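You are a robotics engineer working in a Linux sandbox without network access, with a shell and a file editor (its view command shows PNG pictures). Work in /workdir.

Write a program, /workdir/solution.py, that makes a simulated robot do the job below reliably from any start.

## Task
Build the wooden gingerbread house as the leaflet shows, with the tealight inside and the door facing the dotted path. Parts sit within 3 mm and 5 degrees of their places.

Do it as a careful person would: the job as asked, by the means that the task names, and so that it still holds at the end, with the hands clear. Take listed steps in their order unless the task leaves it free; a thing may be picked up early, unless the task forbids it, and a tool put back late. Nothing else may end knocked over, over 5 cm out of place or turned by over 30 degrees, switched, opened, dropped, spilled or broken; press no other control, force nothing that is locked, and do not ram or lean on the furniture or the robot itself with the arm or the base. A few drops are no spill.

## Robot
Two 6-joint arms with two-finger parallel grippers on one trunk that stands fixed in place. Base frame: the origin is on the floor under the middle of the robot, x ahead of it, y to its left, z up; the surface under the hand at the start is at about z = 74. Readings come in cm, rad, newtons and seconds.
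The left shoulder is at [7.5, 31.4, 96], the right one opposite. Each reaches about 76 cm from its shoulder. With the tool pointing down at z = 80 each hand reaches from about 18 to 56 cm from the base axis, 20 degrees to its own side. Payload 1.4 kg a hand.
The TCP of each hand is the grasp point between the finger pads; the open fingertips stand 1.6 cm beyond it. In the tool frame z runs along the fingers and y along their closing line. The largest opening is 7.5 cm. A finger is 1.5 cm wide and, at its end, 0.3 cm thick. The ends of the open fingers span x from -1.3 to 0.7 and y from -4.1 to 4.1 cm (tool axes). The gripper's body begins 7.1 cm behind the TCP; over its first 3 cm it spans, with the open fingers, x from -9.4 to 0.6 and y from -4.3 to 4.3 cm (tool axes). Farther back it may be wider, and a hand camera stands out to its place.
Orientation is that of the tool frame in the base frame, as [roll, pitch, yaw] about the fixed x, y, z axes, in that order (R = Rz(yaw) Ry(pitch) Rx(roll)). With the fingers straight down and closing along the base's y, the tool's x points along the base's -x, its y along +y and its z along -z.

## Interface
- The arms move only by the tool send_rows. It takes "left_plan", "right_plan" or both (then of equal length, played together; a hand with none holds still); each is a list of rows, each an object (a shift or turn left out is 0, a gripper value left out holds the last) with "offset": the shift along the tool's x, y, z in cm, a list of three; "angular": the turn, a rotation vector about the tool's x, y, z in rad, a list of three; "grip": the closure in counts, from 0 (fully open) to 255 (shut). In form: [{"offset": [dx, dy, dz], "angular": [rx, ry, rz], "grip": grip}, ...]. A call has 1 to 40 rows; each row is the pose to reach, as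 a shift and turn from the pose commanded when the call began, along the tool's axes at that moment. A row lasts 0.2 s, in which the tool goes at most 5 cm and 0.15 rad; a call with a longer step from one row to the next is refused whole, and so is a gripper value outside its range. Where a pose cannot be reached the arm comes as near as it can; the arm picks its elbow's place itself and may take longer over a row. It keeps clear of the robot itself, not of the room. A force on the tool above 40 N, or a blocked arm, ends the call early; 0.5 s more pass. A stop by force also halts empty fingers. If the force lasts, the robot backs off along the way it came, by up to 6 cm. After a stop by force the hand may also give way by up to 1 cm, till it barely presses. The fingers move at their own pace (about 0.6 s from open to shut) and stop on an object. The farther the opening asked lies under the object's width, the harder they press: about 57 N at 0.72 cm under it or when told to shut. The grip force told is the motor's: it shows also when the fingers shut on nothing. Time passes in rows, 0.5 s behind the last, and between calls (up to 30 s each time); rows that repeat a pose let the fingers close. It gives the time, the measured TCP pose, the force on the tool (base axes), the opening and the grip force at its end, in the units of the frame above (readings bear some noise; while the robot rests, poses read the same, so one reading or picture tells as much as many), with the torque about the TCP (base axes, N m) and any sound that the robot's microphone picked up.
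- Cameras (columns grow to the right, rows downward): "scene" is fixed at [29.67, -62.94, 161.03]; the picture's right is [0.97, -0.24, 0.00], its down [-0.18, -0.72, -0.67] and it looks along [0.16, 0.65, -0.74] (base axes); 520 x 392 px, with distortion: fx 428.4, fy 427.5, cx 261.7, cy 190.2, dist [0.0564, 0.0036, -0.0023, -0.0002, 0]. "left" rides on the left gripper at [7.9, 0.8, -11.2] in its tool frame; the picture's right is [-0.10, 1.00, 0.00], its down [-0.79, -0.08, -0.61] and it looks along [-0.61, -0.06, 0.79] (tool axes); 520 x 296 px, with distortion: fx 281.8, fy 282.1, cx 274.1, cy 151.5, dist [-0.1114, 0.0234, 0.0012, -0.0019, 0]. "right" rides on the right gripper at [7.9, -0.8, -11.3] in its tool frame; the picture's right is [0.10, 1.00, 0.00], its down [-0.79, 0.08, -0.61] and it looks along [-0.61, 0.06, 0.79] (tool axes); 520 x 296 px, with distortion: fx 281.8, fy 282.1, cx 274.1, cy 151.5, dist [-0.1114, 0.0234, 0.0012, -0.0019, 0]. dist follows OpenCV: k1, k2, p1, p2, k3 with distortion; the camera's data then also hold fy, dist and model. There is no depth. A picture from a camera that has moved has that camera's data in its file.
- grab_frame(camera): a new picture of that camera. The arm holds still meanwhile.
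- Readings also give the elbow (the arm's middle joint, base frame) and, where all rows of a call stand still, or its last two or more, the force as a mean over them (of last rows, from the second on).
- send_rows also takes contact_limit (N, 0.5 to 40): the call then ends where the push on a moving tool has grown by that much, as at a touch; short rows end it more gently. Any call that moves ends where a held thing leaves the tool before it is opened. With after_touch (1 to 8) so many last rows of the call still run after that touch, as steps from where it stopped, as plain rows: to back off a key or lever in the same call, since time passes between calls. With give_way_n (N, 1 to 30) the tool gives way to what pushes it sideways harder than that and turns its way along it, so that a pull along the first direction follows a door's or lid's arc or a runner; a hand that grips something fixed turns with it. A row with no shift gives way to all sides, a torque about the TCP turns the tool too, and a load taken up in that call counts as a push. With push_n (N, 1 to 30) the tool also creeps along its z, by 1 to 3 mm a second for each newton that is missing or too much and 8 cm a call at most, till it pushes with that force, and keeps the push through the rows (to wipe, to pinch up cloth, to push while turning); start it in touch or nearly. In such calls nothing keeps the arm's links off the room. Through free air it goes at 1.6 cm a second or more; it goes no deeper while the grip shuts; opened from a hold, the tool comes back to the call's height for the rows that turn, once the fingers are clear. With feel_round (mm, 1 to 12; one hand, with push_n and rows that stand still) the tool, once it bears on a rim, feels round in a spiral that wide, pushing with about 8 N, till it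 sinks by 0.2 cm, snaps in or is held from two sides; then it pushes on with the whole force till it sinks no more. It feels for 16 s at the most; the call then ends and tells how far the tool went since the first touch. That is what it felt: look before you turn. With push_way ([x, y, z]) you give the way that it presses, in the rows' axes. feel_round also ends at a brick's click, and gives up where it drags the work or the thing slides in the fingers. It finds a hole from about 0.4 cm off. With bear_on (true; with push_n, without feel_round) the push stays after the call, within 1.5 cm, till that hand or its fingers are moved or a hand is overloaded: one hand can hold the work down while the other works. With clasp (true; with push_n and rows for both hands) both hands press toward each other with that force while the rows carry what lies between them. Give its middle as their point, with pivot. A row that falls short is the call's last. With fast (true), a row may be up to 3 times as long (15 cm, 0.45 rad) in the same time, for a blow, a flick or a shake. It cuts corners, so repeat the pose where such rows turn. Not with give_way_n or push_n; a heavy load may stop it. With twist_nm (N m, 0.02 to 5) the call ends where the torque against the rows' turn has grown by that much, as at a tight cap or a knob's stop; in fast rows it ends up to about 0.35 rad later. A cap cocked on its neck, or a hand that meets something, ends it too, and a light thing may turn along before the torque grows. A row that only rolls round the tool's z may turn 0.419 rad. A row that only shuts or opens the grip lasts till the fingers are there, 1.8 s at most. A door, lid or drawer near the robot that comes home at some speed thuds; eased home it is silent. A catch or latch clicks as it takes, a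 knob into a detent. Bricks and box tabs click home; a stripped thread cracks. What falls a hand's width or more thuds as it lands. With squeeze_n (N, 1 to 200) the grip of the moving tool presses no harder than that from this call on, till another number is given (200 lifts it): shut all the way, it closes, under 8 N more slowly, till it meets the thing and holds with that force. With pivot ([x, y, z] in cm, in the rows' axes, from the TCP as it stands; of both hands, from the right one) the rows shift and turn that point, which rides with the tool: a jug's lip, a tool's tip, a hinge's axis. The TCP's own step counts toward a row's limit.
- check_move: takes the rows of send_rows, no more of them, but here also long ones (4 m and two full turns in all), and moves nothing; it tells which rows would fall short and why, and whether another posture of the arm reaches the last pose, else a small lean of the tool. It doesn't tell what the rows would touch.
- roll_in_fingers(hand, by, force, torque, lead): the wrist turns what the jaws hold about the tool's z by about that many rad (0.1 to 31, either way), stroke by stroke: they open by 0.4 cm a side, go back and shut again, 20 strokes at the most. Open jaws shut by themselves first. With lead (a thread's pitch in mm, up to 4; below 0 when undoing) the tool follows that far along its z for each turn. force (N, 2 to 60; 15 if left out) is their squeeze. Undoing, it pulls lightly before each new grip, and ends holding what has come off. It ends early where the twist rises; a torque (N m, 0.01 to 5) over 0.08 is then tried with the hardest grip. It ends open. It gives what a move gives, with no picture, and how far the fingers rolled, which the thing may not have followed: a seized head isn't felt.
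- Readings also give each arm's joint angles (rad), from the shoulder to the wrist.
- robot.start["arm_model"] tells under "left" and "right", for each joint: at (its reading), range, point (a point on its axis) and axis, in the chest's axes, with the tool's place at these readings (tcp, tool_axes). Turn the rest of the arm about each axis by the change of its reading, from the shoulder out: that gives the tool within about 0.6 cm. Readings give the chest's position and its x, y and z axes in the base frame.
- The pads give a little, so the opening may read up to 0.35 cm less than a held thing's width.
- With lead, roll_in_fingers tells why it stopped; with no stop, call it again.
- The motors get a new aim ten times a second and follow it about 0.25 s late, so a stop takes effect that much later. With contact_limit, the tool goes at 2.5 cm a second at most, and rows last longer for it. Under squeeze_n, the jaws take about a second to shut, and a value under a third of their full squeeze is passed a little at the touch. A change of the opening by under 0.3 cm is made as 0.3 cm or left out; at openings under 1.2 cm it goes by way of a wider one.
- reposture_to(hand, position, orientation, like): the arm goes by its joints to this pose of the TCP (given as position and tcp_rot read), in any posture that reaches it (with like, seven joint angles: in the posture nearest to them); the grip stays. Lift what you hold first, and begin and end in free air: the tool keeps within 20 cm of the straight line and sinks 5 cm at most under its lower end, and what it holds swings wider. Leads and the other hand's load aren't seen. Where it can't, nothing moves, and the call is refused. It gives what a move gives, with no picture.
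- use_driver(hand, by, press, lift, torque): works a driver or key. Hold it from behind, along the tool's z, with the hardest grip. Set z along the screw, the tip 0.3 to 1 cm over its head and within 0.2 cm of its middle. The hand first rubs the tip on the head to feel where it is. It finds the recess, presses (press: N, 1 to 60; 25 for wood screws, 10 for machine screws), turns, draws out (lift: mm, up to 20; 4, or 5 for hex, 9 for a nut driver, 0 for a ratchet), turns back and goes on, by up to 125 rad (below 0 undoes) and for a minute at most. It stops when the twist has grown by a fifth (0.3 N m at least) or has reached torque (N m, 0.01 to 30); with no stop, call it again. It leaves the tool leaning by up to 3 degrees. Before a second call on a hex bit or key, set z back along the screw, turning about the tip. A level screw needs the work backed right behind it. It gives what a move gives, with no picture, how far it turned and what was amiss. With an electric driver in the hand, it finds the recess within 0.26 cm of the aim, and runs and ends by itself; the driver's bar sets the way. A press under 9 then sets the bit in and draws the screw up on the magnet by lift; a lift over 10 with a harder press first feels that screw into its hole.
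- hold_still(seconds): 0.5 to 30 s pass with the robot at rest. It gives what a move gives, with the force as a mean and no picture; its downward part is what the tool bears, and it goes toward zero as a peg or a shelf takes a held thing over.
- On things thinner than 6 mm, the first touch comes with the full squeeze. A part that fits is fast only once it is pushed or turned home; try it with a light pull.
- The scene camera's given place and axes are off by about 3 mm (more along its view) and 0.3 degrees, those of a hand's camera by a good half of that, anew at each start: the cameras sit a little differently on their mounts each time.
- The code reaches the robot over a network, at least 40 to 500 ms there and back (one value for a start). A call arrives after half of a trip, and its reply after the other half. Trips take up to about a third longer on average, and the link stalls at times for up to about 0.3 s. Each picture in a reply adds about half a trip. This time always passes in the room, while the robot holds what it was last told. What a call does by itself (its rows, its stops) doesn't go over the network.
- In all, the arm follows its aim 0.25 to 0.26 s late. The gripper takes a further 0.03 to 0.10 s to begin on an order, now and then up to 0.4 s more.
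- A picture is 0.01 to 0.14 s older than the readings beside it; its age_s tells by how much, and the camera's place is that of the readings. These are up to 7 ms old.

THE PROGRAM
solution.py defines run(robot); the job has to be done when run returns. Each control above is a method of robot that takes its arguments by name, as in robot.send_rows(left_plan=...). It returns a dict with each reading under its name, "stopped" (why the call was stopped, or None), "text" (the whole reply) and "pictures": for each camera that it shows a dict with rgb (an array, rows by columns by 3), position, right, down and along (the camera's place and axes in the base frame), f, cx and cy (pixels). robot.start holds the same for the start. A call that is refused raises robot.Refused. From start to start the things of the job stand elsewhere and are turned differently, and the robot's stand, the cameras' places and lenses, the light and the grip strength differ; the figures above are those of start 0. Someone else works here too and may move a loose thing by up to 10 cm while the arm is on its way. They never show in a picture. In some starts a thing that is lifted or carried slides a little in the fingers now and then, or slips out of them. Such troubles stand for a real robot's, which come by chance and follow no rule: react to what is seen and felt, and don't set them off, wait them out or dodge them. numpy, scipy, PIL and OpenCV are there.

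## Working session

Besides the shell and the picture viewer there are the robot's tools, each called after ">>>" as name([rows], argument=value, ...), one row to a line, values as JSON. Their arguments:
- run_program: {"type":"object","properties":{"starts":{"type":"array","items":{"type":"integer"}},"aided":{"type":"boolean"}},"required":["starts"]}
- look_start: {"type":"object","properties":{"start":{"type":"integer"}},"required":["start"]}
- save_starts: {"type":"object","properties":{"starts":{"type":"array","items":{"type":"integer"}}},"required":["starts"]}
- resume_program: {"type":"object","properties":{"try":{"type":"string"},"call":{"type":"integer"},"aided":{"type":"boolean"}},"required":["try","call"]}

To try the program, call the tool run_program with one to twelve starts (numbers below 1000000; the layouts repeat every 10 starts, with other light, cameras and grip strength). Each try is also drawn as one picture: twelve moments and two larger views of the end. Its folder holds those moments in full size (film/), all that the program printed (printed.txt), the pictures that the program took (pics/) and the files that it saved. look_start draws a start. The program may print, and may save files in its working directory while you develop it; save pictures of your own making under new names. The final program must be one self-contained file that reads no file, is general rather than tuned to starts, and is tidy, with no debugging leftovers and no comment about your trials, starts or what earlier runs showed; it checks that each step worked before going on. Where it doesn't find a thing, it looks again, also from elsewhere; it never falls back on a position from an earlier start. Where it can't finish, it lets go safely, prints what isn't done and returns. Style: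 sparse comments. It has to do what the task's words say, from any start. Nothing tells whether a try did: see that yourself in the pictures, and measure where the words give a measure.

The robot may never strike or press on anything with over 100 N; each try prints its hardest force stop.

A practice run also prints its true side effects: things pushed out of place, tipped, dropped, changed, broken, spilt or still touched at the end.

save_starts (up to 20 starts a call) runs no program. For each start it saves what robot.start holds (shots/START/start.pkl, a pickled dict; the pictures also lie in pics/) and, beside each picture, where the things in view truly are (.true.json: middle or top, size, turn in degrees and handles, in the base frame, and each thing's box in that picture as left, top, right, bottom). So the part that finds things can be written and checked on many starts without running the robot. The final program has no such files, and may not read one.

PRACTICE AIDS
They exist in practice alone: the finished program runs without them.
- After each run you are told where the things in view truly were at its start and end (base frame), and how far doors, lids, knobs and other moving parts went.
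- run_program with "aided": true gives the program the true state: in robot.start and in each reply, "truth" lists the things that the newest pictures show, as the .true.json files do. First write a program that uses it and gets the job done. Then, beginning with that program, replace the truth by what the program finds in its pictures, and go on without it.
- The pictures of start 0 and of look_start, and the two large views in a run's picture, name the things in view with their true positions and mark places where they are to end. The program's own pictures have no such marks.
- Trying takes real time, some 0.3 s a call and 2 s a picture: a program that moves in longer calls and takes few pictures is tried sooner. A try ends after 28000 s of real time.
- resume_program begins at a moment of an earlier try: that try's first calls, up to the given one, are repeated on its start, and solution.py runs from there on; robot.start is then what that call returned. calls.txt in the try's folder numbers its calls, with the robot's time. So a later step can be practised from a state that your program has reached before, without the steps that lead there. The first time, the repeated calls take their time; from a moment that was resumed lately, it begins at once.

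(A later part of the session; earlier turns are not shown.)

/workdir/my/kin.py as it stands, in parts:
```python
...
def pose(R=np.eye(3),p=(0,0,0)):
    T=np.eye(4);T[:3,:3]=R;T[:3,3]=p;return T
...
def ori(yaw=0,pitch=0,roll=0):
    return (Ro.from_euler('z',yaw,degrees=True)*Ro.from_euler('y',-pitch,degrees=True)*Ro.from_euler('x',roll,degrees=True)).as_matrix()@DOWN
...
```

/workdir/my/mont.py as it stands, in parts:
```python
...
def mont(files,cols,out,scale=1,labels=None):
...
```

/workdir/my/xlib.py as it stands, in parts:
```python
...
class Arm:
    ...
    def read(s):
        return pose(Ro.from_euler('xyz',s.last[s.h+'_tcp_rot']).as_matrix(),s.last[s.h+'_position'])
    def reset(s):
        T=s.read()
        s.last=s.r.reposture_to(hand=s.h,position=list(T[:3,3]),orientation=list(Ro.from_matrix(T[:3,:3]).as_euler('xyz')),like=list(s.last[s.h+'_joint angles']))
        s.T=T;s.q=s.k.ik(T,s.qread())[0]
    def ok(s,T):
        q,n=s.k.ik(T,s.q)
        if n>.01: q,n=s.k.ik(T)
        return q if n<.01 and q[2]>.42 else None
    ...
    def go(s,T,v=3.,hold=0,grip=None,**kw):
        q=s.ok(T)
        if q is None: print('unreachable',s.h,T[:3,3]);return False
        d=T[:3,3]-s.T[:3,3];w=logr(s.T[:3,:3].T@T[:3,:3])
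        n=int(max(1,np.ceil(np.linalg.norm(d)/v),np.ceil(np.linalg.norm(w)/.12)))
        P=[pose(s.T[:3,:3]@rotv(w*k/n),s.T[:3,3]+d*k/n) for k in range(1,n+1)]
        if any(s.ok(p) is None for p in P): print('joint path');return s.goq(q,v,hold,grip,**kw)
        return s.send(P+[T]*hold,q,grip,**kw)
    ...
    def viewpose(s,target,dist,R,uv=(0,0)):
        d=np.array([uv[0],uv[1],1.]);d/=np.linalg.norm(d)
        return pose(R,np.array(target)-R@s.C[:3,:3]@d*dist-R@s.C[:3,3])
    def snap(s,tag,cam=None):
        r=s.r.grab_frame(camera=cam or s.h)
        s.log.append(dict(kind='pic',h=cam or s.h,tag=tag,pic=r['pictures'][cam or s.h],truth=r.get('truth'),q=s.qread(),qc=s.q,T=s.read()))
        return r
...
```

View /workdir/my/a.png

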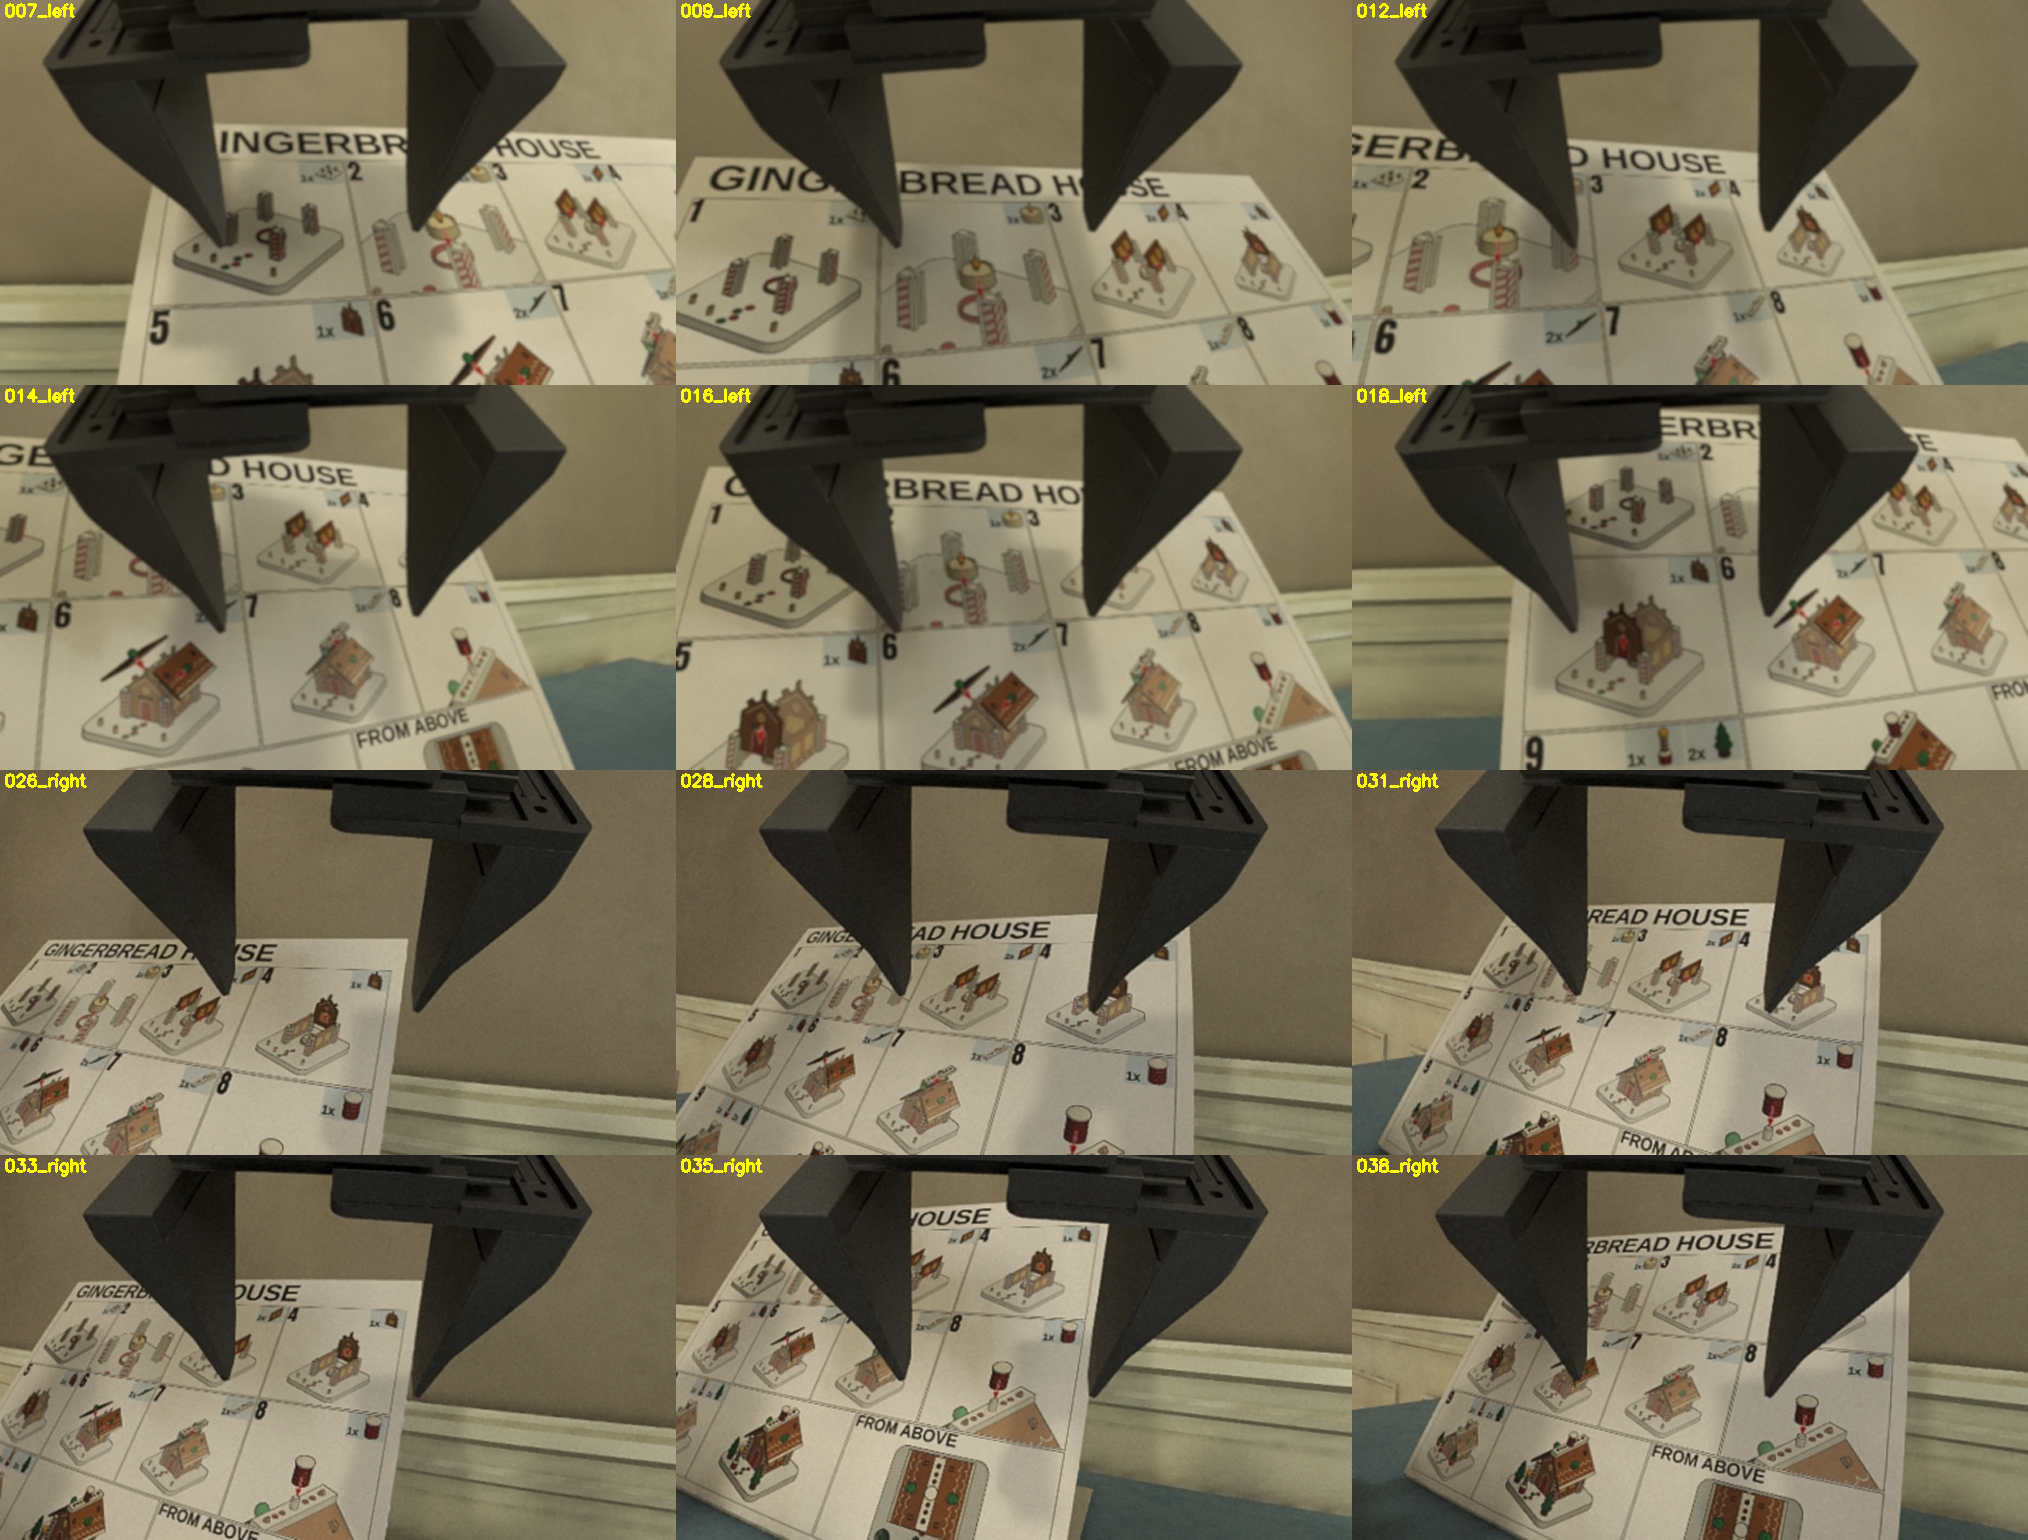

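```bash
cd /workdir; cat > my/x3.py <<'E'
def run(robot):
    log=[]
    L=Arm(robot,'left',log);R=Arm(robot,'right',log)
    tr={}
    for t in robot.start['truth']: tr.setdefault(t['name'],[]).append(t)
    B=np.array(tr['snowy house base'][0]['centre'])
    def safe(A,tag,target,Rm,zmin,dist=14,uv=(0,-.15)):
        for d in np.arange(dist,45,.5):
            T=A.viewpose(target,d,Rm,uv)
            pts=np.array([[0,0,1.6,1],[7.9,0,-8.7,1],[10,0,-11,1],[-9.4,4,-7,1],[-9.4,-4,-7,1],[0,4,1.6,1],[0,-4,1.6,1]])@T.T
            q=A.ok(T)
            if pts[:,2].min()>zmin and q is not None and q[2]>.5:
                A.go(T,hold=1);A.snap(tag);return
        print('no view',tag)
    try:
        L.reset();R.reset()
        L.go(pose(ori(-10,10),[38,25,98]))
        for yaw,p in ((-30,10),(-10,20),(0,35),(-60,10),(-85,0),(-30,-10)):
            safe(L,'base',[B[0]+2,B[1],77],ori(yaw,p),84)
        for yaw,p in ((-10,0),(-40,-10)):
            safe(L,'base',[B[0]-2,B[1]+4,81],ori(yaw,p),83.5,uv=(0,0))
        L.go(pose(ori(0,0),[40,20,94]))
        for n in ('battery tealight','wooden fir','striped lamp post'):
            for t in tr.get(n,[]):
                for yaw,p in ((0,15),(0,-5)):
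                    safe(L,n,t['centre'],ori(yaw,p),82,uv=(0,-.3))
        L.go(pose(ori(0,0),[40,25,94]))
        G=[np.array(tr[n][0]['centre']) for n in ('door gable','window gable')]
        for g in G:
            for yaw,p in ((0,25),(25,20),(-25,20)):
                safe(L,'gable',g+[-2,0,0],ori(yaw,p),88.5,uv=(0,-.12))
        L.go(pose(ori(0,0),[45,28,95]))
        for yaw,p,r in ((80,0,20),(-80,0,-20),(105,0,25),(-105,0,-25)):
            safe(L,'holder',(G[0]+G[1])/2+[-2,0,-1],ori(yaw,p,r),89.5,uv=(0,-.1))
            L.go(pose(ori(0,0),[45,28,97]))
        L.go(pose(ori(0,0),[30,35,98]))
        R.go(pose(ori(10,10),[40,-22,96]))
        for yaw,p in ((30,10),(10,25),(60,10),(85,0),(30,-10)):
            safe(R,'base',[B[0]+2,B[1],77],ori(yaw,p),84)
        for t in tr['roof panel']:
            for yaw,p in ((0,-15),(0,25),(70,0),(-70,0)):
                safe(R,'roof',t['centre'],ori(yaw,p),83)
        for n in ('ridge bar','chimney'):
            for yaw,p in ((0,25),(10,40),(40,30),(-30,30)):
                safe(R,n,tr[n][0]['centre'],ori(yaw,p),79.5,uv=(0,-.3))
        R.go(pose(ori(0,0),[35,-22,96]))
        L.go(pose(ori(-70,20),[36,20,98]))
        for yaw in (0,90,-80):
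            R.go(pose(ori(yaw,0),[36,-8,92]));L.snap('gripper')
            R.go(R.T,grip=255,hold=4);L.snap('gripper');R.snap('own')
            R.go(R.T,grip=0,hold=4)
    finally:
        pickle.dump(log,open('log.pkl','wb'))
E
cat my/kin.py my/xlib.py my/x3.py > solution.py
```

```text
(no output)
```

>>> run_program(starts=[7], aided=true)

```text
start 7: the program crashed; ended at 12 s after 8 calls; force stops 0; side effects: none; picture: runs/006_start7/film.png
truly, at the start (base frame, cm): snowy house base middle [49.0, 0.3, 77.8], turned -91.0 degrees; door gable middle [60.8, 30.7, 81.0], turned -98.0 degrees; window gable middle [59.2, 19.3, 81.0], turned -98.0 degrees; side wall middle [56.0, 31.4, 77.9], turned -98.0 degrees; side wall middle [54.5, 19.9, 77.9], turned -98.0 degrees; roof panel middle [47.8, -17.0, 75.2], turned -95.0 degrees; roof panel middle [44.9, -29.8, 75.2], turned -95.0 degrees; ridge bar middle [63.0, -18.6, 75.2], turned -14.0 degrees; chimney middle [71.7, -29.1, 75.6], turned -73.0 degrees; battery tealight middle [45.5, 14.9, 75.8], turned -112.0 degrees; wooden fir middle [40.4, 22.2, 77.1], turned -53.0 degrees; wooden fir middle [47.6, 25.4, 77.1], turned -65.0 degrees; striped lamp post middle [37.5, 28.2, 77.1], turned -89.0 degrees
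truly, at the end (base frame, cm): snowy house base middle [49.0, 0.3, 77.8], turned -91.0 degrees; door gable middle [60.8, 30.7, 81.0], turned -98.0 degrees; window gable middle [59.2, 19.3, 81.0], turned -98.0 degrees; side wall middle [56.0, 31.4, 77.9], turned -98.0 degrees; side wall middle [54.5, 19.9, 77.9], turned -98.0 degrees; roof panel middle [47.8, -17.0, 75.2], turned -95.0 degrees; roof panel middle [44.9, -29.8, 75.2], turned -95.0 degrees; ridge bar middle [63.0, -18.6, 75.2], turned -14.0 degrees; chimney middle [71.7, -29.1, 75.6], turned -73.0 degrees; battery tealight middle [45.5, 14.9, 75.8], turned -112.0 degrees; wooden fir middle [40.4, 22.2, 77.1], turned -53.0 degrees; wooden fir middle [47.6, 25.4, 77.1], turned -65.0 degrees; striped lamp post middle [37.5, 28.2, 77.1], turned -89.0 degrees; slotted wall holder middle [57.6, 25.3, 75.1], turned -98.0 degrees; house leaflet middle [81.7, -1.8, 87.3], turned -82.0 degrees
left to [38. 25. 98.] err [-0.84  0.12 -0.01] dq [ 0.877  0.116 -0.203 -0.1   -0.014  0.694] qerr [-0.004 -0.017  0.022  0.013 -0.015 -0.024] [-6.1, 1.3, -2.2] 
left to [46.5  3.3 85.9] err [0.1  0.   0.53] dq [ 0.425  0.748 -0.687 -0.061  0.013  0.075] qerr [-0.005 -0.023  0.023 -0.015 -0.01   0.002] [-11.8, 7.8, -3.2] 
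left to [43.2  2.1 85.8] err [-0.31  0.31 -1.02] dq [ 0.078 -0.276  0.501 -0.363  0.15   0.402] qerr [-0.008  0.03  -0.014  0.022 -0.021 -0.018] [8.4, -6.5, -0.6] 
left to [37.   1.  85.4] err [ 4.24  1.44 -0.77] dq [ 0.201 -0.249  0.468 -0.336  0.289  0.301] qerr [-0.17   0.2   -0.341  0.267 -0.255 -0.253] [8.2, -5.2, 0.0] 
Traceback (most recent call last):
  File "solution.py", line 119, in run
    safe(L,'base',[B[0]+2,B[1],77],ori(yaw,p),84)
    ~~~~^^^^^^^^^^^^^^^^^^^^^^^^^^^^^^^^^^^^^^^^^
  File "solution.py", line 113, in safe
    A.go(T,hold=1);A.snap(tag);return
    ~~~~^^^^^^^^^^
  File "solution.py", line 75, in go
    return s.send(P+[T]*hold,q,grip,**kw)
           ~~~~~~^^^^^^^^^^^^^^^^^^^^^^^^
  File "solution.py", line 86, in send
    if np.linalg.norm(M[:3,3]-s.T[:3,3])>4: raise RuntimeError('lost')
                                            ^^^^^^^^^^^^^^^^^^^^^^^^^^
RuntimeError: lost
```

```bash
cd /workdir; python3 - <<'E'
import pickle
l=pickle.load(open('runs/006_start7/log.pkl','rb'))
print(l[-1]['r']['text']); print(l[-1]['r'].keys()); print(l[-1]['q'])
E
```

```text
time_s: 11.9
left_position: [41.23, 2.4, 84.65]
left_tcp_rot: [3.122, 0.356, 2.984]
left_force: [8.2, -5.2, 0.0]
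left_torque: [0.03, 0.12, -0.07]
left_width: 7.49
left_gripper_force: 0.1
left_joint angles: [0.689, 0.628, 0.0, 1.525, 0.686, 1.765, 0.506]
left_elbow: [19.51, 18.82, 117.3]
left hand out of reach, approached as far as the arm can: row 1 (row 1: the arm would meet the other arm; short by 0.5 cm and 0.017 rad)
right_position: [26.34, -7.52, 100.17]
right_tcp_rot: [-3.138, 0.007, -3.131]
right_force: [0.9, 0.2, -0.1]
right_torque: [0.05, -0.09, 0.02]
right_width: 7.49
right_gripper_force: 0.1
right_joint angles: [0.742, 0.241, 0.0, 1.466, 1.431, 1.578, 0.731]
right_elbow: [12.1, -24.39, 121.6]
left joints allow a turn about the tool's z of: [0.0, -1.571]
chest position: [0.0, -0.0, 96.0]
chest axes: [[1.0, 0.0, 0.0], [0.0, 1.0, 0.0], [0.0, 0.0, 1.0]]
dict_keys(['stopped', 'text', 'time_s', 'left_position', 'left_tcp_rot', 'left_force', 'left_torque', 'left_width', 'left_gripper_force', 'left_joint angles', 'left_elbow', 'left hand out of reach, approached as far as the arm can', 'right_position', 'right_tcp_rot', 'right_force', 'right_torque', 'right_width', 'right_gripper_force', 'right_joint angles', 'right_elbow', "left joints allow a turn about the tool's z of", 'chest position', 'chest axes', 'truth'])
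[0.85925814 0.42769682 1.86645358 0.41852585 2.01999615 0.75931237]
```

View /workdir/runs/006_start7/film.png

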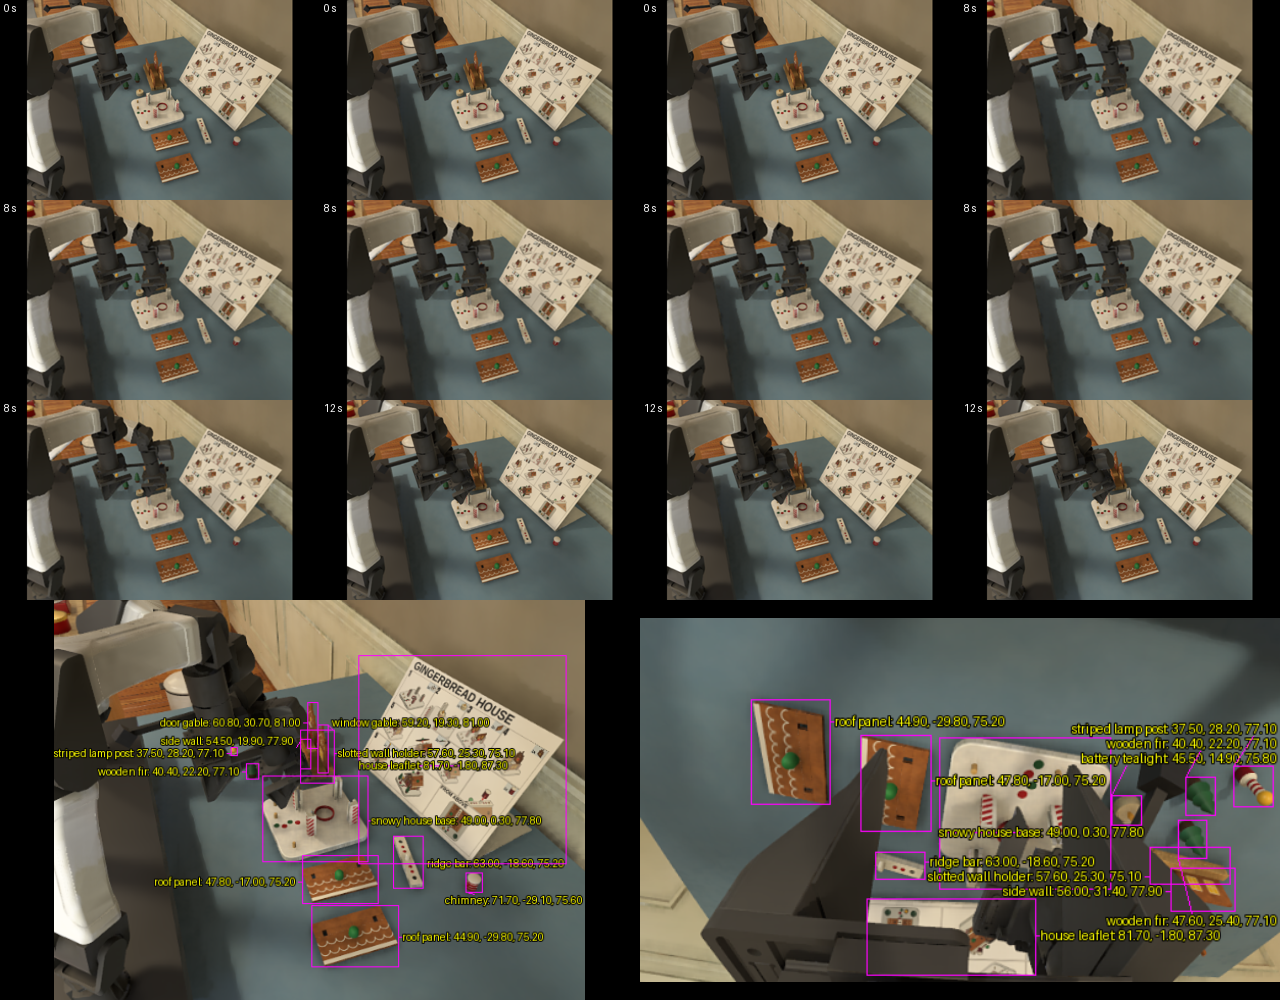

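```bash
cd /workdir; python3 - <<'E'
s=open('my/x3.py').read()
s=s.replace("        L.go(pose(ori(-10,10),[38,25,98]))\n","        R.go(pose(ori(0,0),[29,-42,98]));L.go(pose(ori(-10,10),[38,25,98]))\n")
s=s.replace("L.go(pose(ori(0,0),[30,35,98]))","L.go(pose(ori(0,0),[28,42,98]))")
s=s.replace("L.go(pose(ori(-70,20),[36,20,98]))","L.go(pose(ori(-80,30),[38,16,96]))")
s=s.replace("[36,-8,92]","[36,-12,90]")
open('my/x3.py','w').write(s)
s=open('my/xlib.py').read()
s=s.replace("        if np.linalg.norm(M[:3,3]-s.T[:3,3])>4: raise RuntimeError('lost')\n","""        bad=[(k,v) for k,v in s.last.items() if 'out of reach' in k]
        if bad or s.last['stopped']: print(bad,s.last['stopped']);s.reset()
""")
open('my/xlib.py','w').write(s)
E
cat my/kin.py my/xlib.py my/x3.py > solution.py
```

```text
(no output)
```

>>> run_program(starts=[7,2], aided=true)

```text
start 7: the program ran to its end; ended at 186 s after 105 calls; force stops 0; side effects: none; picture: runs/007_start7/film.png
truly, at the start (base frame, cm): snowy house base middle [49.0, 0.3, 77.8], turned -91.0 degrees; door gable middle [60.8, 30.7, 81.0], turned -98.0 degrees; window gable middle [59.2, 19.3, 81.0], turned -98.0 degrees; side wall middle [56.0, 31.4, 77.9], turned -98.0 degrees; side wall middle [54.5, 19.9, 77.9], turned -98.0 degrees; roof panel middle [47.8, -17.0, 75.2], turned -95.0 degrees; roof panel middle [44.9, -29.8, 75.2], turned -95.0 degrees; ridge bar middle [63.0, -18.6, 75.2], turned -14.0 degrees; chimney middle [71.7, -29.1, 75.6], turned -73.0 degrees; battery tealight middle [45.5, 14.9, 75.8], turned -112.0 degrees; wooden fir middle [40.4, 22.2, 77.1], turned -53.0 degrees; wooden fir middle [47.6, 25.4, 77.1], turned -65.0 degrees; striped lamp post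 middle [37.5, 28.2, 77.1], turned -89.0 degrees
truly, at the end (base frame, cm): snowy house base middle [49.0, 0.3, 77.8], turned -91.0 degrees; door gable middle [60.8, 30.7, 81.0], turned -98.0 degrees; window gable middle [59.2, 19.3, 81.0], turned -98.0 degrees; side wall middle [54.5, 19.9, 77.9], turned -98.0 degrees; roof panel middle [47.8, -17.0, 75.2], turned -95.0 degrees; roof panel middle [44.9, -29.8, 75.2], turned -95.0 degrees; ridge bar middle [63.0, -18.6, 75.2], turned -14.0 degrees; chimney middle [71.7, -29.1, 75.6], turned -73.0 degrees; wooden fir middle [40.4, 22.2, 77.1], turned -53.0 degrees; striped lamp post middle [37.5, 28.2, 77.1], turned -89.0 degrees; slotted wall holder middle [57.6, 25.3, 75.1], turned -98.0 degrees
to [ 61.5 -19.7  81. ] err [0.33 0.32 1.05] dq [-0.064  0.237 -0.541  0.546 -0.287 -0.518] qerr [ 0.008 -0.028  0.02  -0.025  0.015  0.02 ] [-12.5, -0.3, 0.7] 
right to [ 61.4 -17.6  81. ] err [ 0.3  -0.08  0.79] dq [ 0.137  0.089 -0.181  0.166  0.635  1.225] qerr [-0.006 -0.026  0.023 -0.023 -0.015 -0.016] [-8.2, -3.9, 1.1] 
right to [ 62.4 -29.4  89.2] err [ 0.93 -0.18  2.01] dq [-0.266 -0.022 -0.291  0.258 -0.362 -0.719] qerr [ 0.001 -0.02  -0.025 -0.014  0.017  0.022] [-6.1, 0.0, 0.2] 
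right to [ 69.3 -29.4  80.8] err [0.09 0.23 1.39] dq [-0.024  0.086  0.263 -0.602 -0.125 -0.154] qerr [ 0.006 -0.024 -0.003  0.015  0.01   0.015] [-0.5, 1.4, 1.7] 
no view chimney
right to [ 63.2 -24.5  87.7] err [0.23 0.05 1.02] dq [ 0.157 -0.051 -0.259  0.574  0.435  0.744] qerr [-0.003 -0.029  0.022 -0.02  -0.013 -0.017] [-13.7, -2.3, -2.2] 
right to [ 35. -22.  96.] err [ 0.94 -0.22 -0.32] dq [ 0.09  -0.857  1.066  0.217 -0.315 -0.365] qerr [-0.008  0.021 -0.016 -0.018  0.016  0.02 ] [6.1, 0.8, 2.0] 
left to [38. 16. 96.] err [-0.89  0.89 -0.34] dq [ 0.724  0.072  0.011 -0.339 -0.462 -0.612] qerr [-0.008 -0.02   0.028  0.013  0.022  0.026] [-6.4, 1.6, -3.0] 
right to [ 36. -12.  90.] err [-0.83 -0.83  0.07] dq [ 0.247  0.205 -0.045 -0.161  0.     0.247] qerr [-0.007 -0.018  0.029  0.014  0.002 -0.03 ] [-6.3, -3.7, -1.9] 
right to [ 36. -12.  90.] err [-0.4  -0.45  0.2 ] dq [0. 0. 0. 0. 0. 0.] qerr [-0.004 -0.016  0.017  0.006  0.002 -0.011] [-6.0, -4.5, -1.8] 
right to [ 36. -12.  90.] err [-0.35 -0.46  0.21] dq [0. 0. 0. 0. 0. 0.] qerr [-0.006 -0.016  0.017  0.006  0.    -0.011] [-5.9, -2.5, -0.5] 
right to [ 36. -12.  90.] err [ 0.   -0.17 -0.44] dq [ 0.159 -0.052  0.077 -0.025 -0.    -1.411] qerr [-0.006  0.027 -0.018  0.015  0.     0.042] [7.4, 4.6, 0.7] 
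right to [ 36. -12.  90.] err [ 0.09 -0.2  -0.46] dq [0. 0. 0. 0. 0. 0.] qerr [-0.006  0.025 -0.015  0.011  0.     0.009] [4.8, 3.4, 0.2] 
right to [ 36. -12.  90.] err [ 0.07 -0.19 -0.45] dq [0. 0. 0. 0. 0. 0.] qerr [-0.006  0.023 -0.013  0.011  0.     0.007] [5.5, 2.5, -0.4] 
right to [ 36. -12.  90.] err [-0.18  0.06 -0.36] dq [-0.223 -0.139  0.191 -0.053  0.     2.744] qerr [ 0.003  0.021 -0.012  0.009  0.002 -0.046] [5.0, 2.4, 0.0] 
right to [ 36. -12.  90.] err [-0.03  0.07 -0.38] dq [0. 0. 0. 0. 0. 0.] qerr [ 0.003  0.019 -0.01   0.007  0.002 -0.009] [6.0, 3.6, 0.0] 
right to [ 36. -12.  90.] err [-0.05  0.07 -0.39] dq [0. 0. 0. 0. 0. 0.] qerr [ 0.003  0.019 -0.01   0.007  0.002 -0.008] [3.6, 1.9, -0.6]

start 2: the program ran to its end; ended at 144 s after 101 calls; force stops 0; side effects: none; picture: runs/007_start2/film.png
truly, at the start (base frame, cm): snowy house base middle [49.2, 2.3, 77.8], turned -100.0 degrees; door gable middle [59.1, 33.8, 81.0], turned -80.0 degrees; window gable middle [61.2, 22.4, 81.0], turned -80.0 degrees; side wall middle [54.4, 33.0, 77.9], turned -80.0 degrees; side wall middle [56.5, 21.6, 77.9], turned -80.0 degrees; roof panel middle [45.3, -15.3, 75.2], turned -91.0 degrees; roof panel middle [45.9, -31.0, 75.2], turned -79.0 degrees; ridge bar middle [59.2, -18.1, 75.2], turned -22.0 degrees; chimney middle [71.6, -30.7, 75.6], turned -102.0 degrees; battery tealight middle [47.0, 17.5, 75.8], turned -90.0 degrees; wooden fir middle [43.5, 23.9, 77.1], turned -68.0 degrees; wooden fir middle [43.1, 30.4, 77.1], turned -84.0 degrees
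truly, at the end (base frame, cm): snowy house base middle [49.2, 2.3, 77.8], turned -100.0 degrees; door gable middle [59.1, 33.8, 81.0], turned -80.0 degrees; window gable middle [61.2, 22.4, 81.0], turned -80.0 degrees; side wall middle [54.4, 33.0, 77.9], turned -80.0 degrees; side wall middle [56.5, 21.6, 77.9], turned -80.0 degrees; roof panel middle [45.3, -15.3, 75.2], turned -91.0 degrees; roof panel middle [45.9, -31.0, 75.2], turned -79.0 degrees; ridge bar middle [59.2, -18.1, 75.2], turned -22.0 degrees; chimney middle [71.6, -30.7, 75.6], turned -102.0 degrees; battery tealight middle [47.0, 17.5, 75.8], turned -90.0 degrees; wooden fir middle [43.5, 23.9, 77.1], turned -68.0 degrees; wooden fir middle [43.1, 30.4, 77.1], turned -84.0 degrees; striped lamp post middle [47.7, 36.3, 77.1], turned -67.0 degrees; slotted wall holder middle [57.8, 27.7, 75.1], turned -80.0 degrees
-19.3  81. ] err [0.27 0.17 0.73] dq [-0.071  0.185 -0.435  0.487 -0.296 -0.52 ] qerr [ 0.005 -0.025  0.022 -0.031  0.014  0.022] [-11.5, -0.9, -0.3] 
right to [ 57.6 -17.1  81. ] err [ 0.22 -0.05  0.76] dq [ 0.146  0.071 -0.143  0.162  0.637  1.235] qerr [-0.007 -0.026  0.019 -0.021 -0.019 -0.022] [-10.9, -4.6, 0.3] 
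right to [ 62.3 -31.   89.2] err [ 0.35 -0.36  0.92] dq [-0.327  0.153 -0.623  0.405 -0.386 -0.777] qerr [-0.002 -0.043  0.056 -0.049  0.017  0.02 ] [-8.0, 0.1, -0.7] 
right to [ 69.2 -31.   80.8] err [-0.36 -0.16  0.42] dq [-0.022  0.097  0.241 -0.588 -0.13  -0.149] qerr [-0.001  0.001 -0.03   0.05   0.01   0.007] [-7.8, 0.0, 1.4] 
no view chimney
right to [ 63.8 -26.5  87.1] err [ 0.54 -0.11  1.  ] dq [ 0.148 -0.031 -0.27   0.552  0.437  0.73 ] qerr [-0.005 -0.044  0.055 -0.057 -0.016 -0.027] [-9.3, -1.2, -0.5] 
right to [ 35. -22.  96.] err [ 0.97  0.03 -0.27] dq [ 0.129 -0.876  1.076  0.237 -0.299 -0.328] qerr [-0.003  0.017 -0.017 -0.02   0.014  0.023] [5.9, 0.3, 1.2] 
left to [38. 16. 96.] err [-0.8   0.68 -0.21] dq [ 0.724  0.072  0.011 -0.339 -0.462 -0.612] qerr [-0.002 -0.013  0.013  0.021  0.022  0.032] [-6.2, 1.1, -3.6] 
right to [ 36. -12.  90.] err [-1.01 -0.73  0.13] dq [ 0.247  0.205 -0.045 -0.161  0.     0.247] qerr [ 0.001 -0.024  0.032  0.015  0.007 -0.025] [-6.2, -3.1, -2.0] 
right to [ 36. -12.  90.] err [-0.5  -0.31  0.26] dq [0. 0. 0. 0. 0. 0.] qerr [ 0.003 -0.021  0.018  0.007  0.007 -0.007] [-3.1, -2.3, -0.1] 
right to [ 36. -12.  90.] err [-0.47 -0.28  0.17] dq [0. 0. 0. 0. 0. 0.] qerr [ 0.003 -0.017  0.018  0.005  0.007 -0.006] [-7.1, -5.0, -2.1] 
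right to [ 36. -12.  90.] err [-0.02 -0.25 -0.49] dq [ 0.159 -0.052  0.077 -0.025 -0.    -1.412] qerr [-0.004  0.025 -0.012  0.012  0.007  0.034] [7.2, 4.6, 0.6] 
right to [ 36. -12.  90.] err [ 0.03 -0.27 -0.52] dq [0. 0. 0. 0. 0. 0.] qerr [-0.004  0.022 -0.009  0.009  0.005  0.013] [4.2, 2.6, -0.5] 
right to [ 36. -12.  90.] err [ 0.02 -0.26 -0.51] dq [0. 0. 0. 0. 0. 0.] qerr [-0.004  0.022 -0.007  0.009  0.005  0.011] [4.3, 2.7, -0.5] 
right to [ 36. -12.  90.] err [-0.28  0.02 -0.38] dq [-0.223 -0.138  0.191 -0.053  0.     2.744] qerr [ 0.004  0.022 -0.015  0.014  0.005 -0.049] [6.0, 3.0, 1.4] 
right to [ 36. -12.  90.] err [-0.18  0.   -0.41] dq [0. 0. 0. 0. 0. 0.] qerr [ 0.004  0.016 -0.008  0.008  0.005 -0.01 ] [4.9, 2.6, -0.1] 
right to [ 36. -12.  90.] err [-0.17  0.   -0.41] dq [0. 0. 0. 0. 0. 0.] qerr [ 0.004  0.016 -0.008  0.008  0.005 -0.007] [4.4, 2.3, -0.4]
```

```bash
cd /workdir; cat > my/showlog.py <<'E'
import sys,pickle,cv2
sys.path.insert(0,'/workdir')
from my.mont import mont
def pics(run): return [e for e in pickle.load(open(f'/workdir/runs/{run}/log.pkl','rb')) if e['kind']=='pic']
if __name__=='__main__':
    P=pics(sys.argv[1]);idx=eval(sys.argv[4]) if len(sys.argv)>4 else range(len(P))
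    idx=[i for i in idx if i<len(P)]
    mont([P[i]['pic']['rgb'][::-1,::-1,::-1].copy() for i in idx],int(sys.argv[2]),'/workdir/my/a.png',float(sys.argv[3]),[f"{i} {P[i]['tag']}" for i in idx])
    print(len(P))
E
python3 my/showlog.py 007_start7 5 0.78
```

```text
45
```

View /workdir/my/a.png

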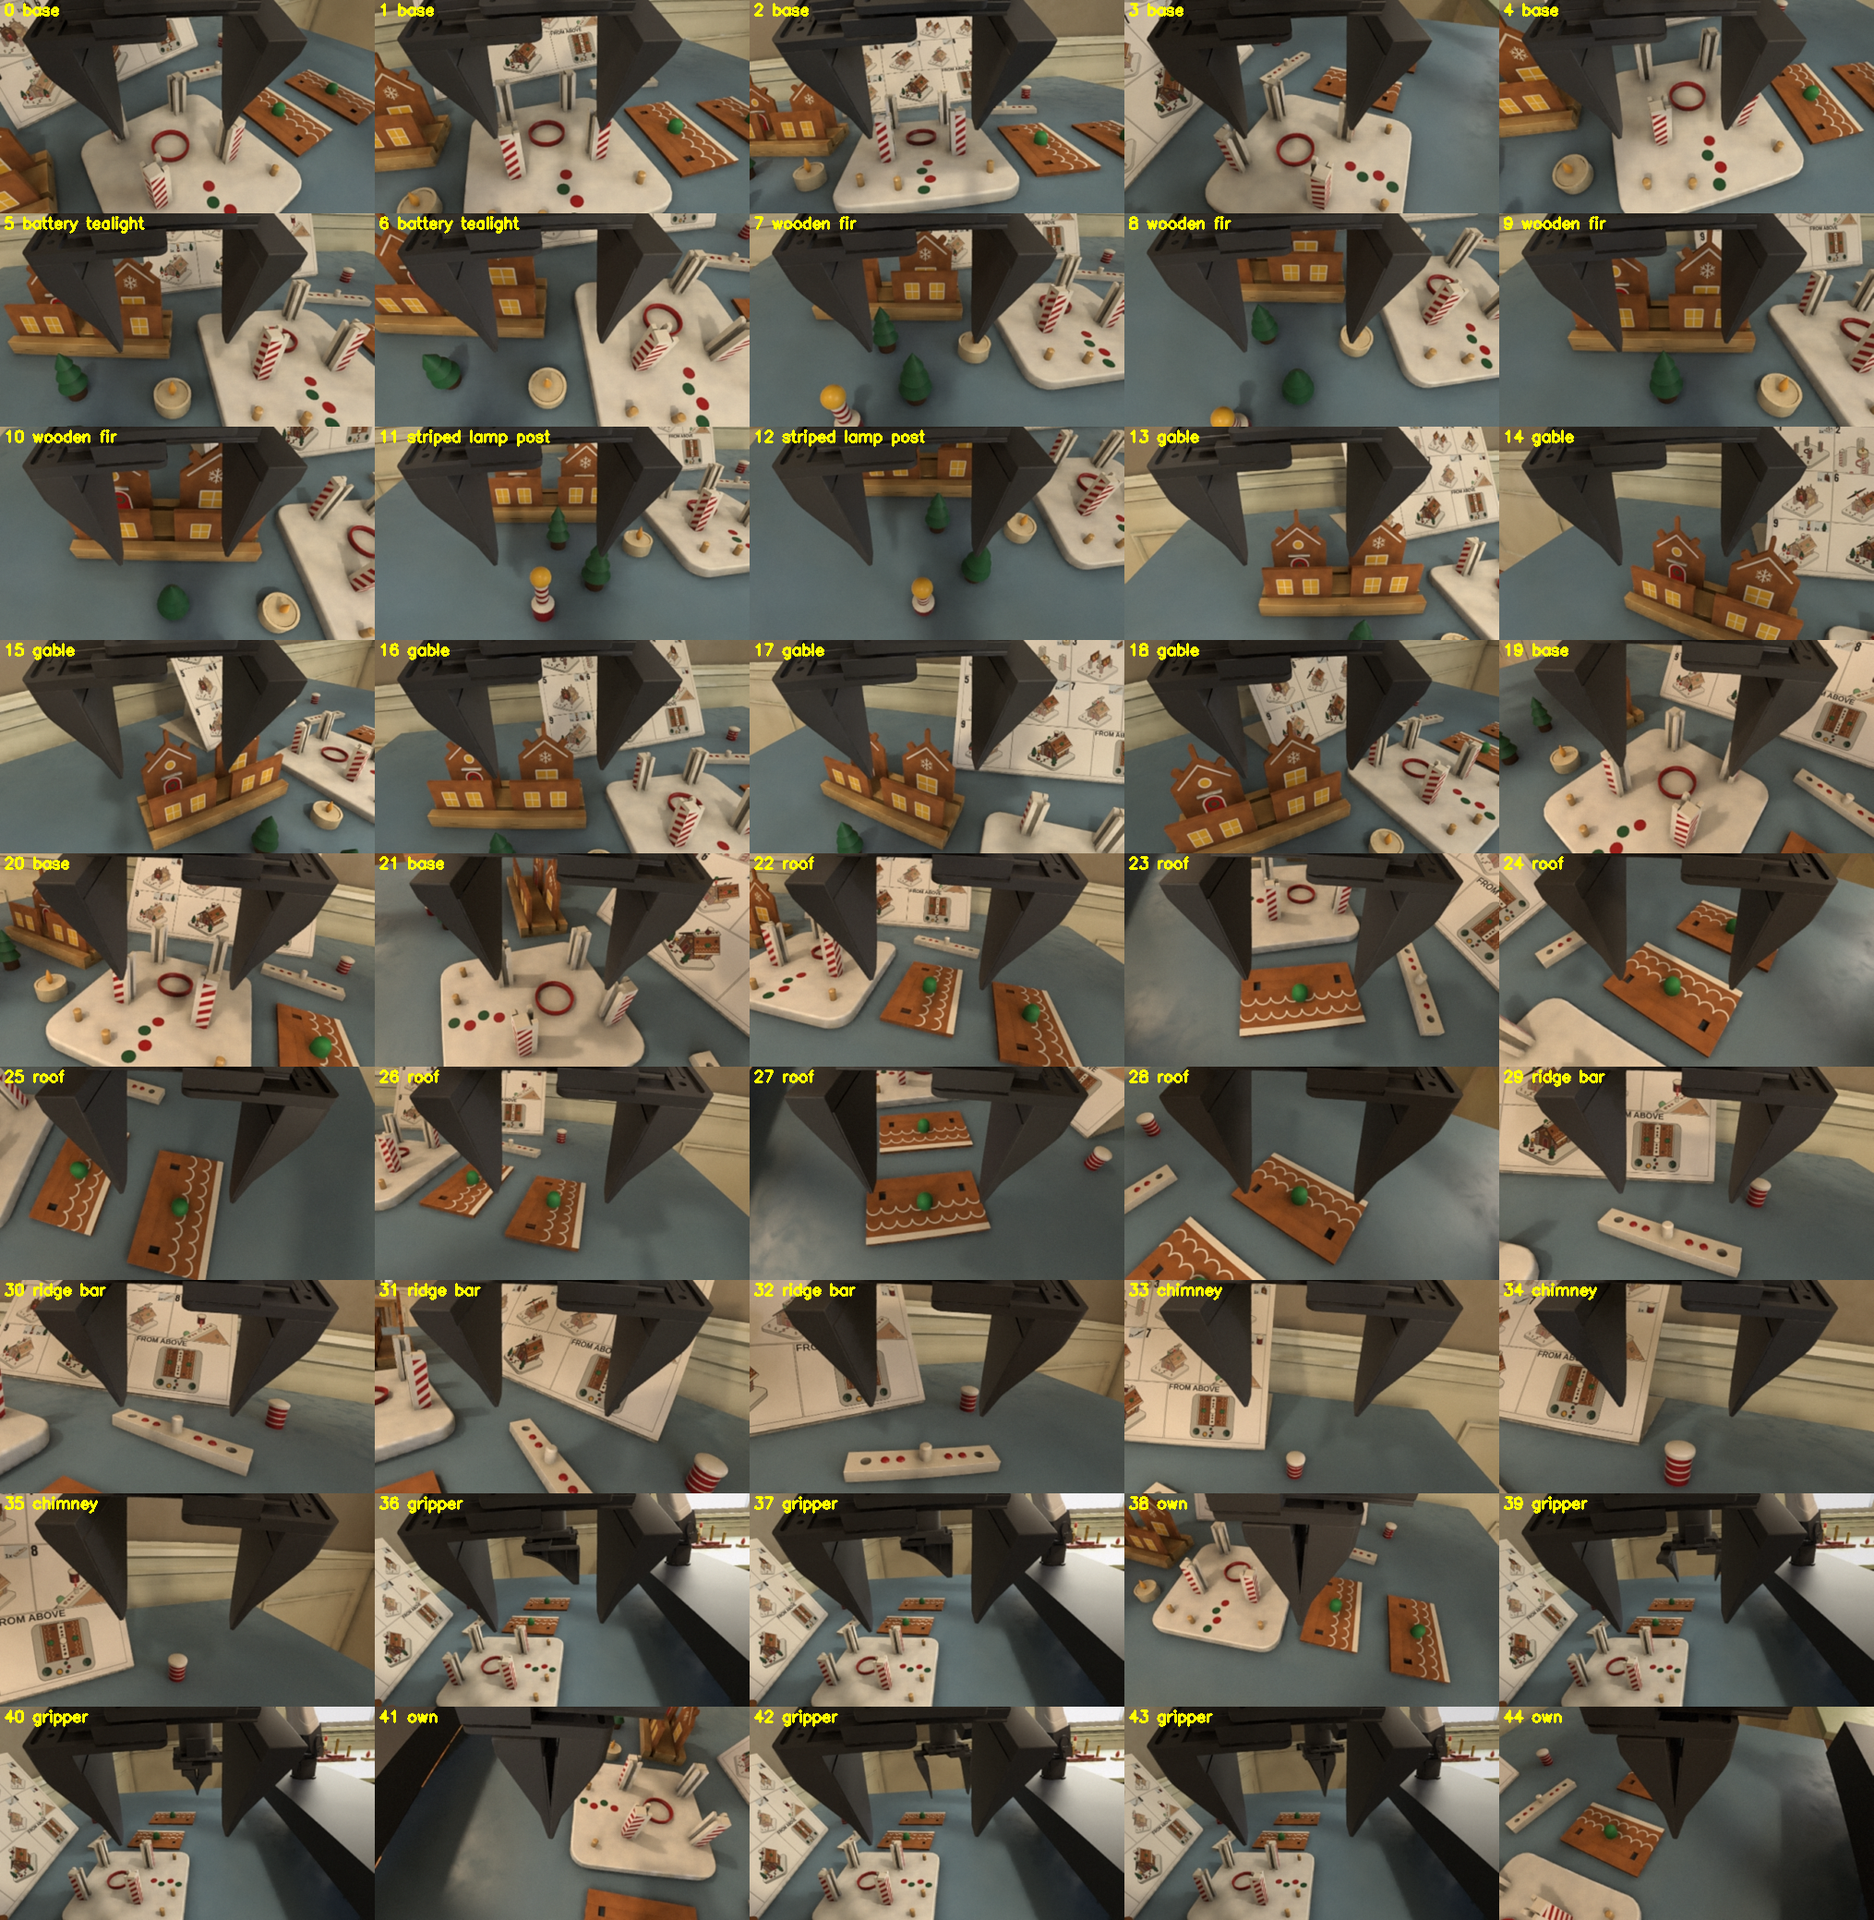

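```bash
cd /workdir; cat > my/crop.py <<'E'
import sys,pickle,cv2,numpy as np
sys.path.insert(0,'/workdir')
from my.mont import mont
from my.showlog import pics
_c={}
def crop(run,i,cx,cy,w,h,k,grid=True):
    if run not in _c:_c[run]=pics(run)
    im=_c[run][i]['pic']['rgb'][::-1,::-1,::-1]
    x0=int(np.clip(cx-w//2,0,520-w));y0=int(np.clip(cy-h//2,0,296-h))
    c=cv2.resize(im[y0:y0+h,x0:x0+w],None,fx=k,fy=k,interpolation=cv2.INTER_LANCZOS4)
    if grid:
        for x in range((x0+9)//10*10,x0+w,10):
            X=int((x-x0+.5)*k);cv2.line(c,(X,0),(X,6),(0,255,255),1)
            if x%20==0:cv2.putText(c,str(x),(X-12,18),0,.4,(0,255,255),1)
        for y in range((y0+9)//10*10,y0+h,10):
            Y=int((y-y0+.5)*k);cv2.line(c,(0,Y),(6,Y),(0,255,255),1)
            if y%20==0:cv2.putText(c,str(y),(8,Y+4),0,.4,(0,255,255),1)
    return c
E
python3 - <<'E'
from my.crop import *
r='007_start7'
L=[crop(r,0,215,250,80,80,6),crop(r,3,272,255,80,80,6),crop(r,21,210,250,80,80,6),crop(r,19,258,250,80,80,6),
crop(r,0,245,130,80,80,6),crop(r,6,190,180,80,80,6),crop(r,41,205,150,80,80,6),crop(r,21,340,205,80,80,6)]
mont(L,4,'my/a.png')
E
```

```text
(no output)
```

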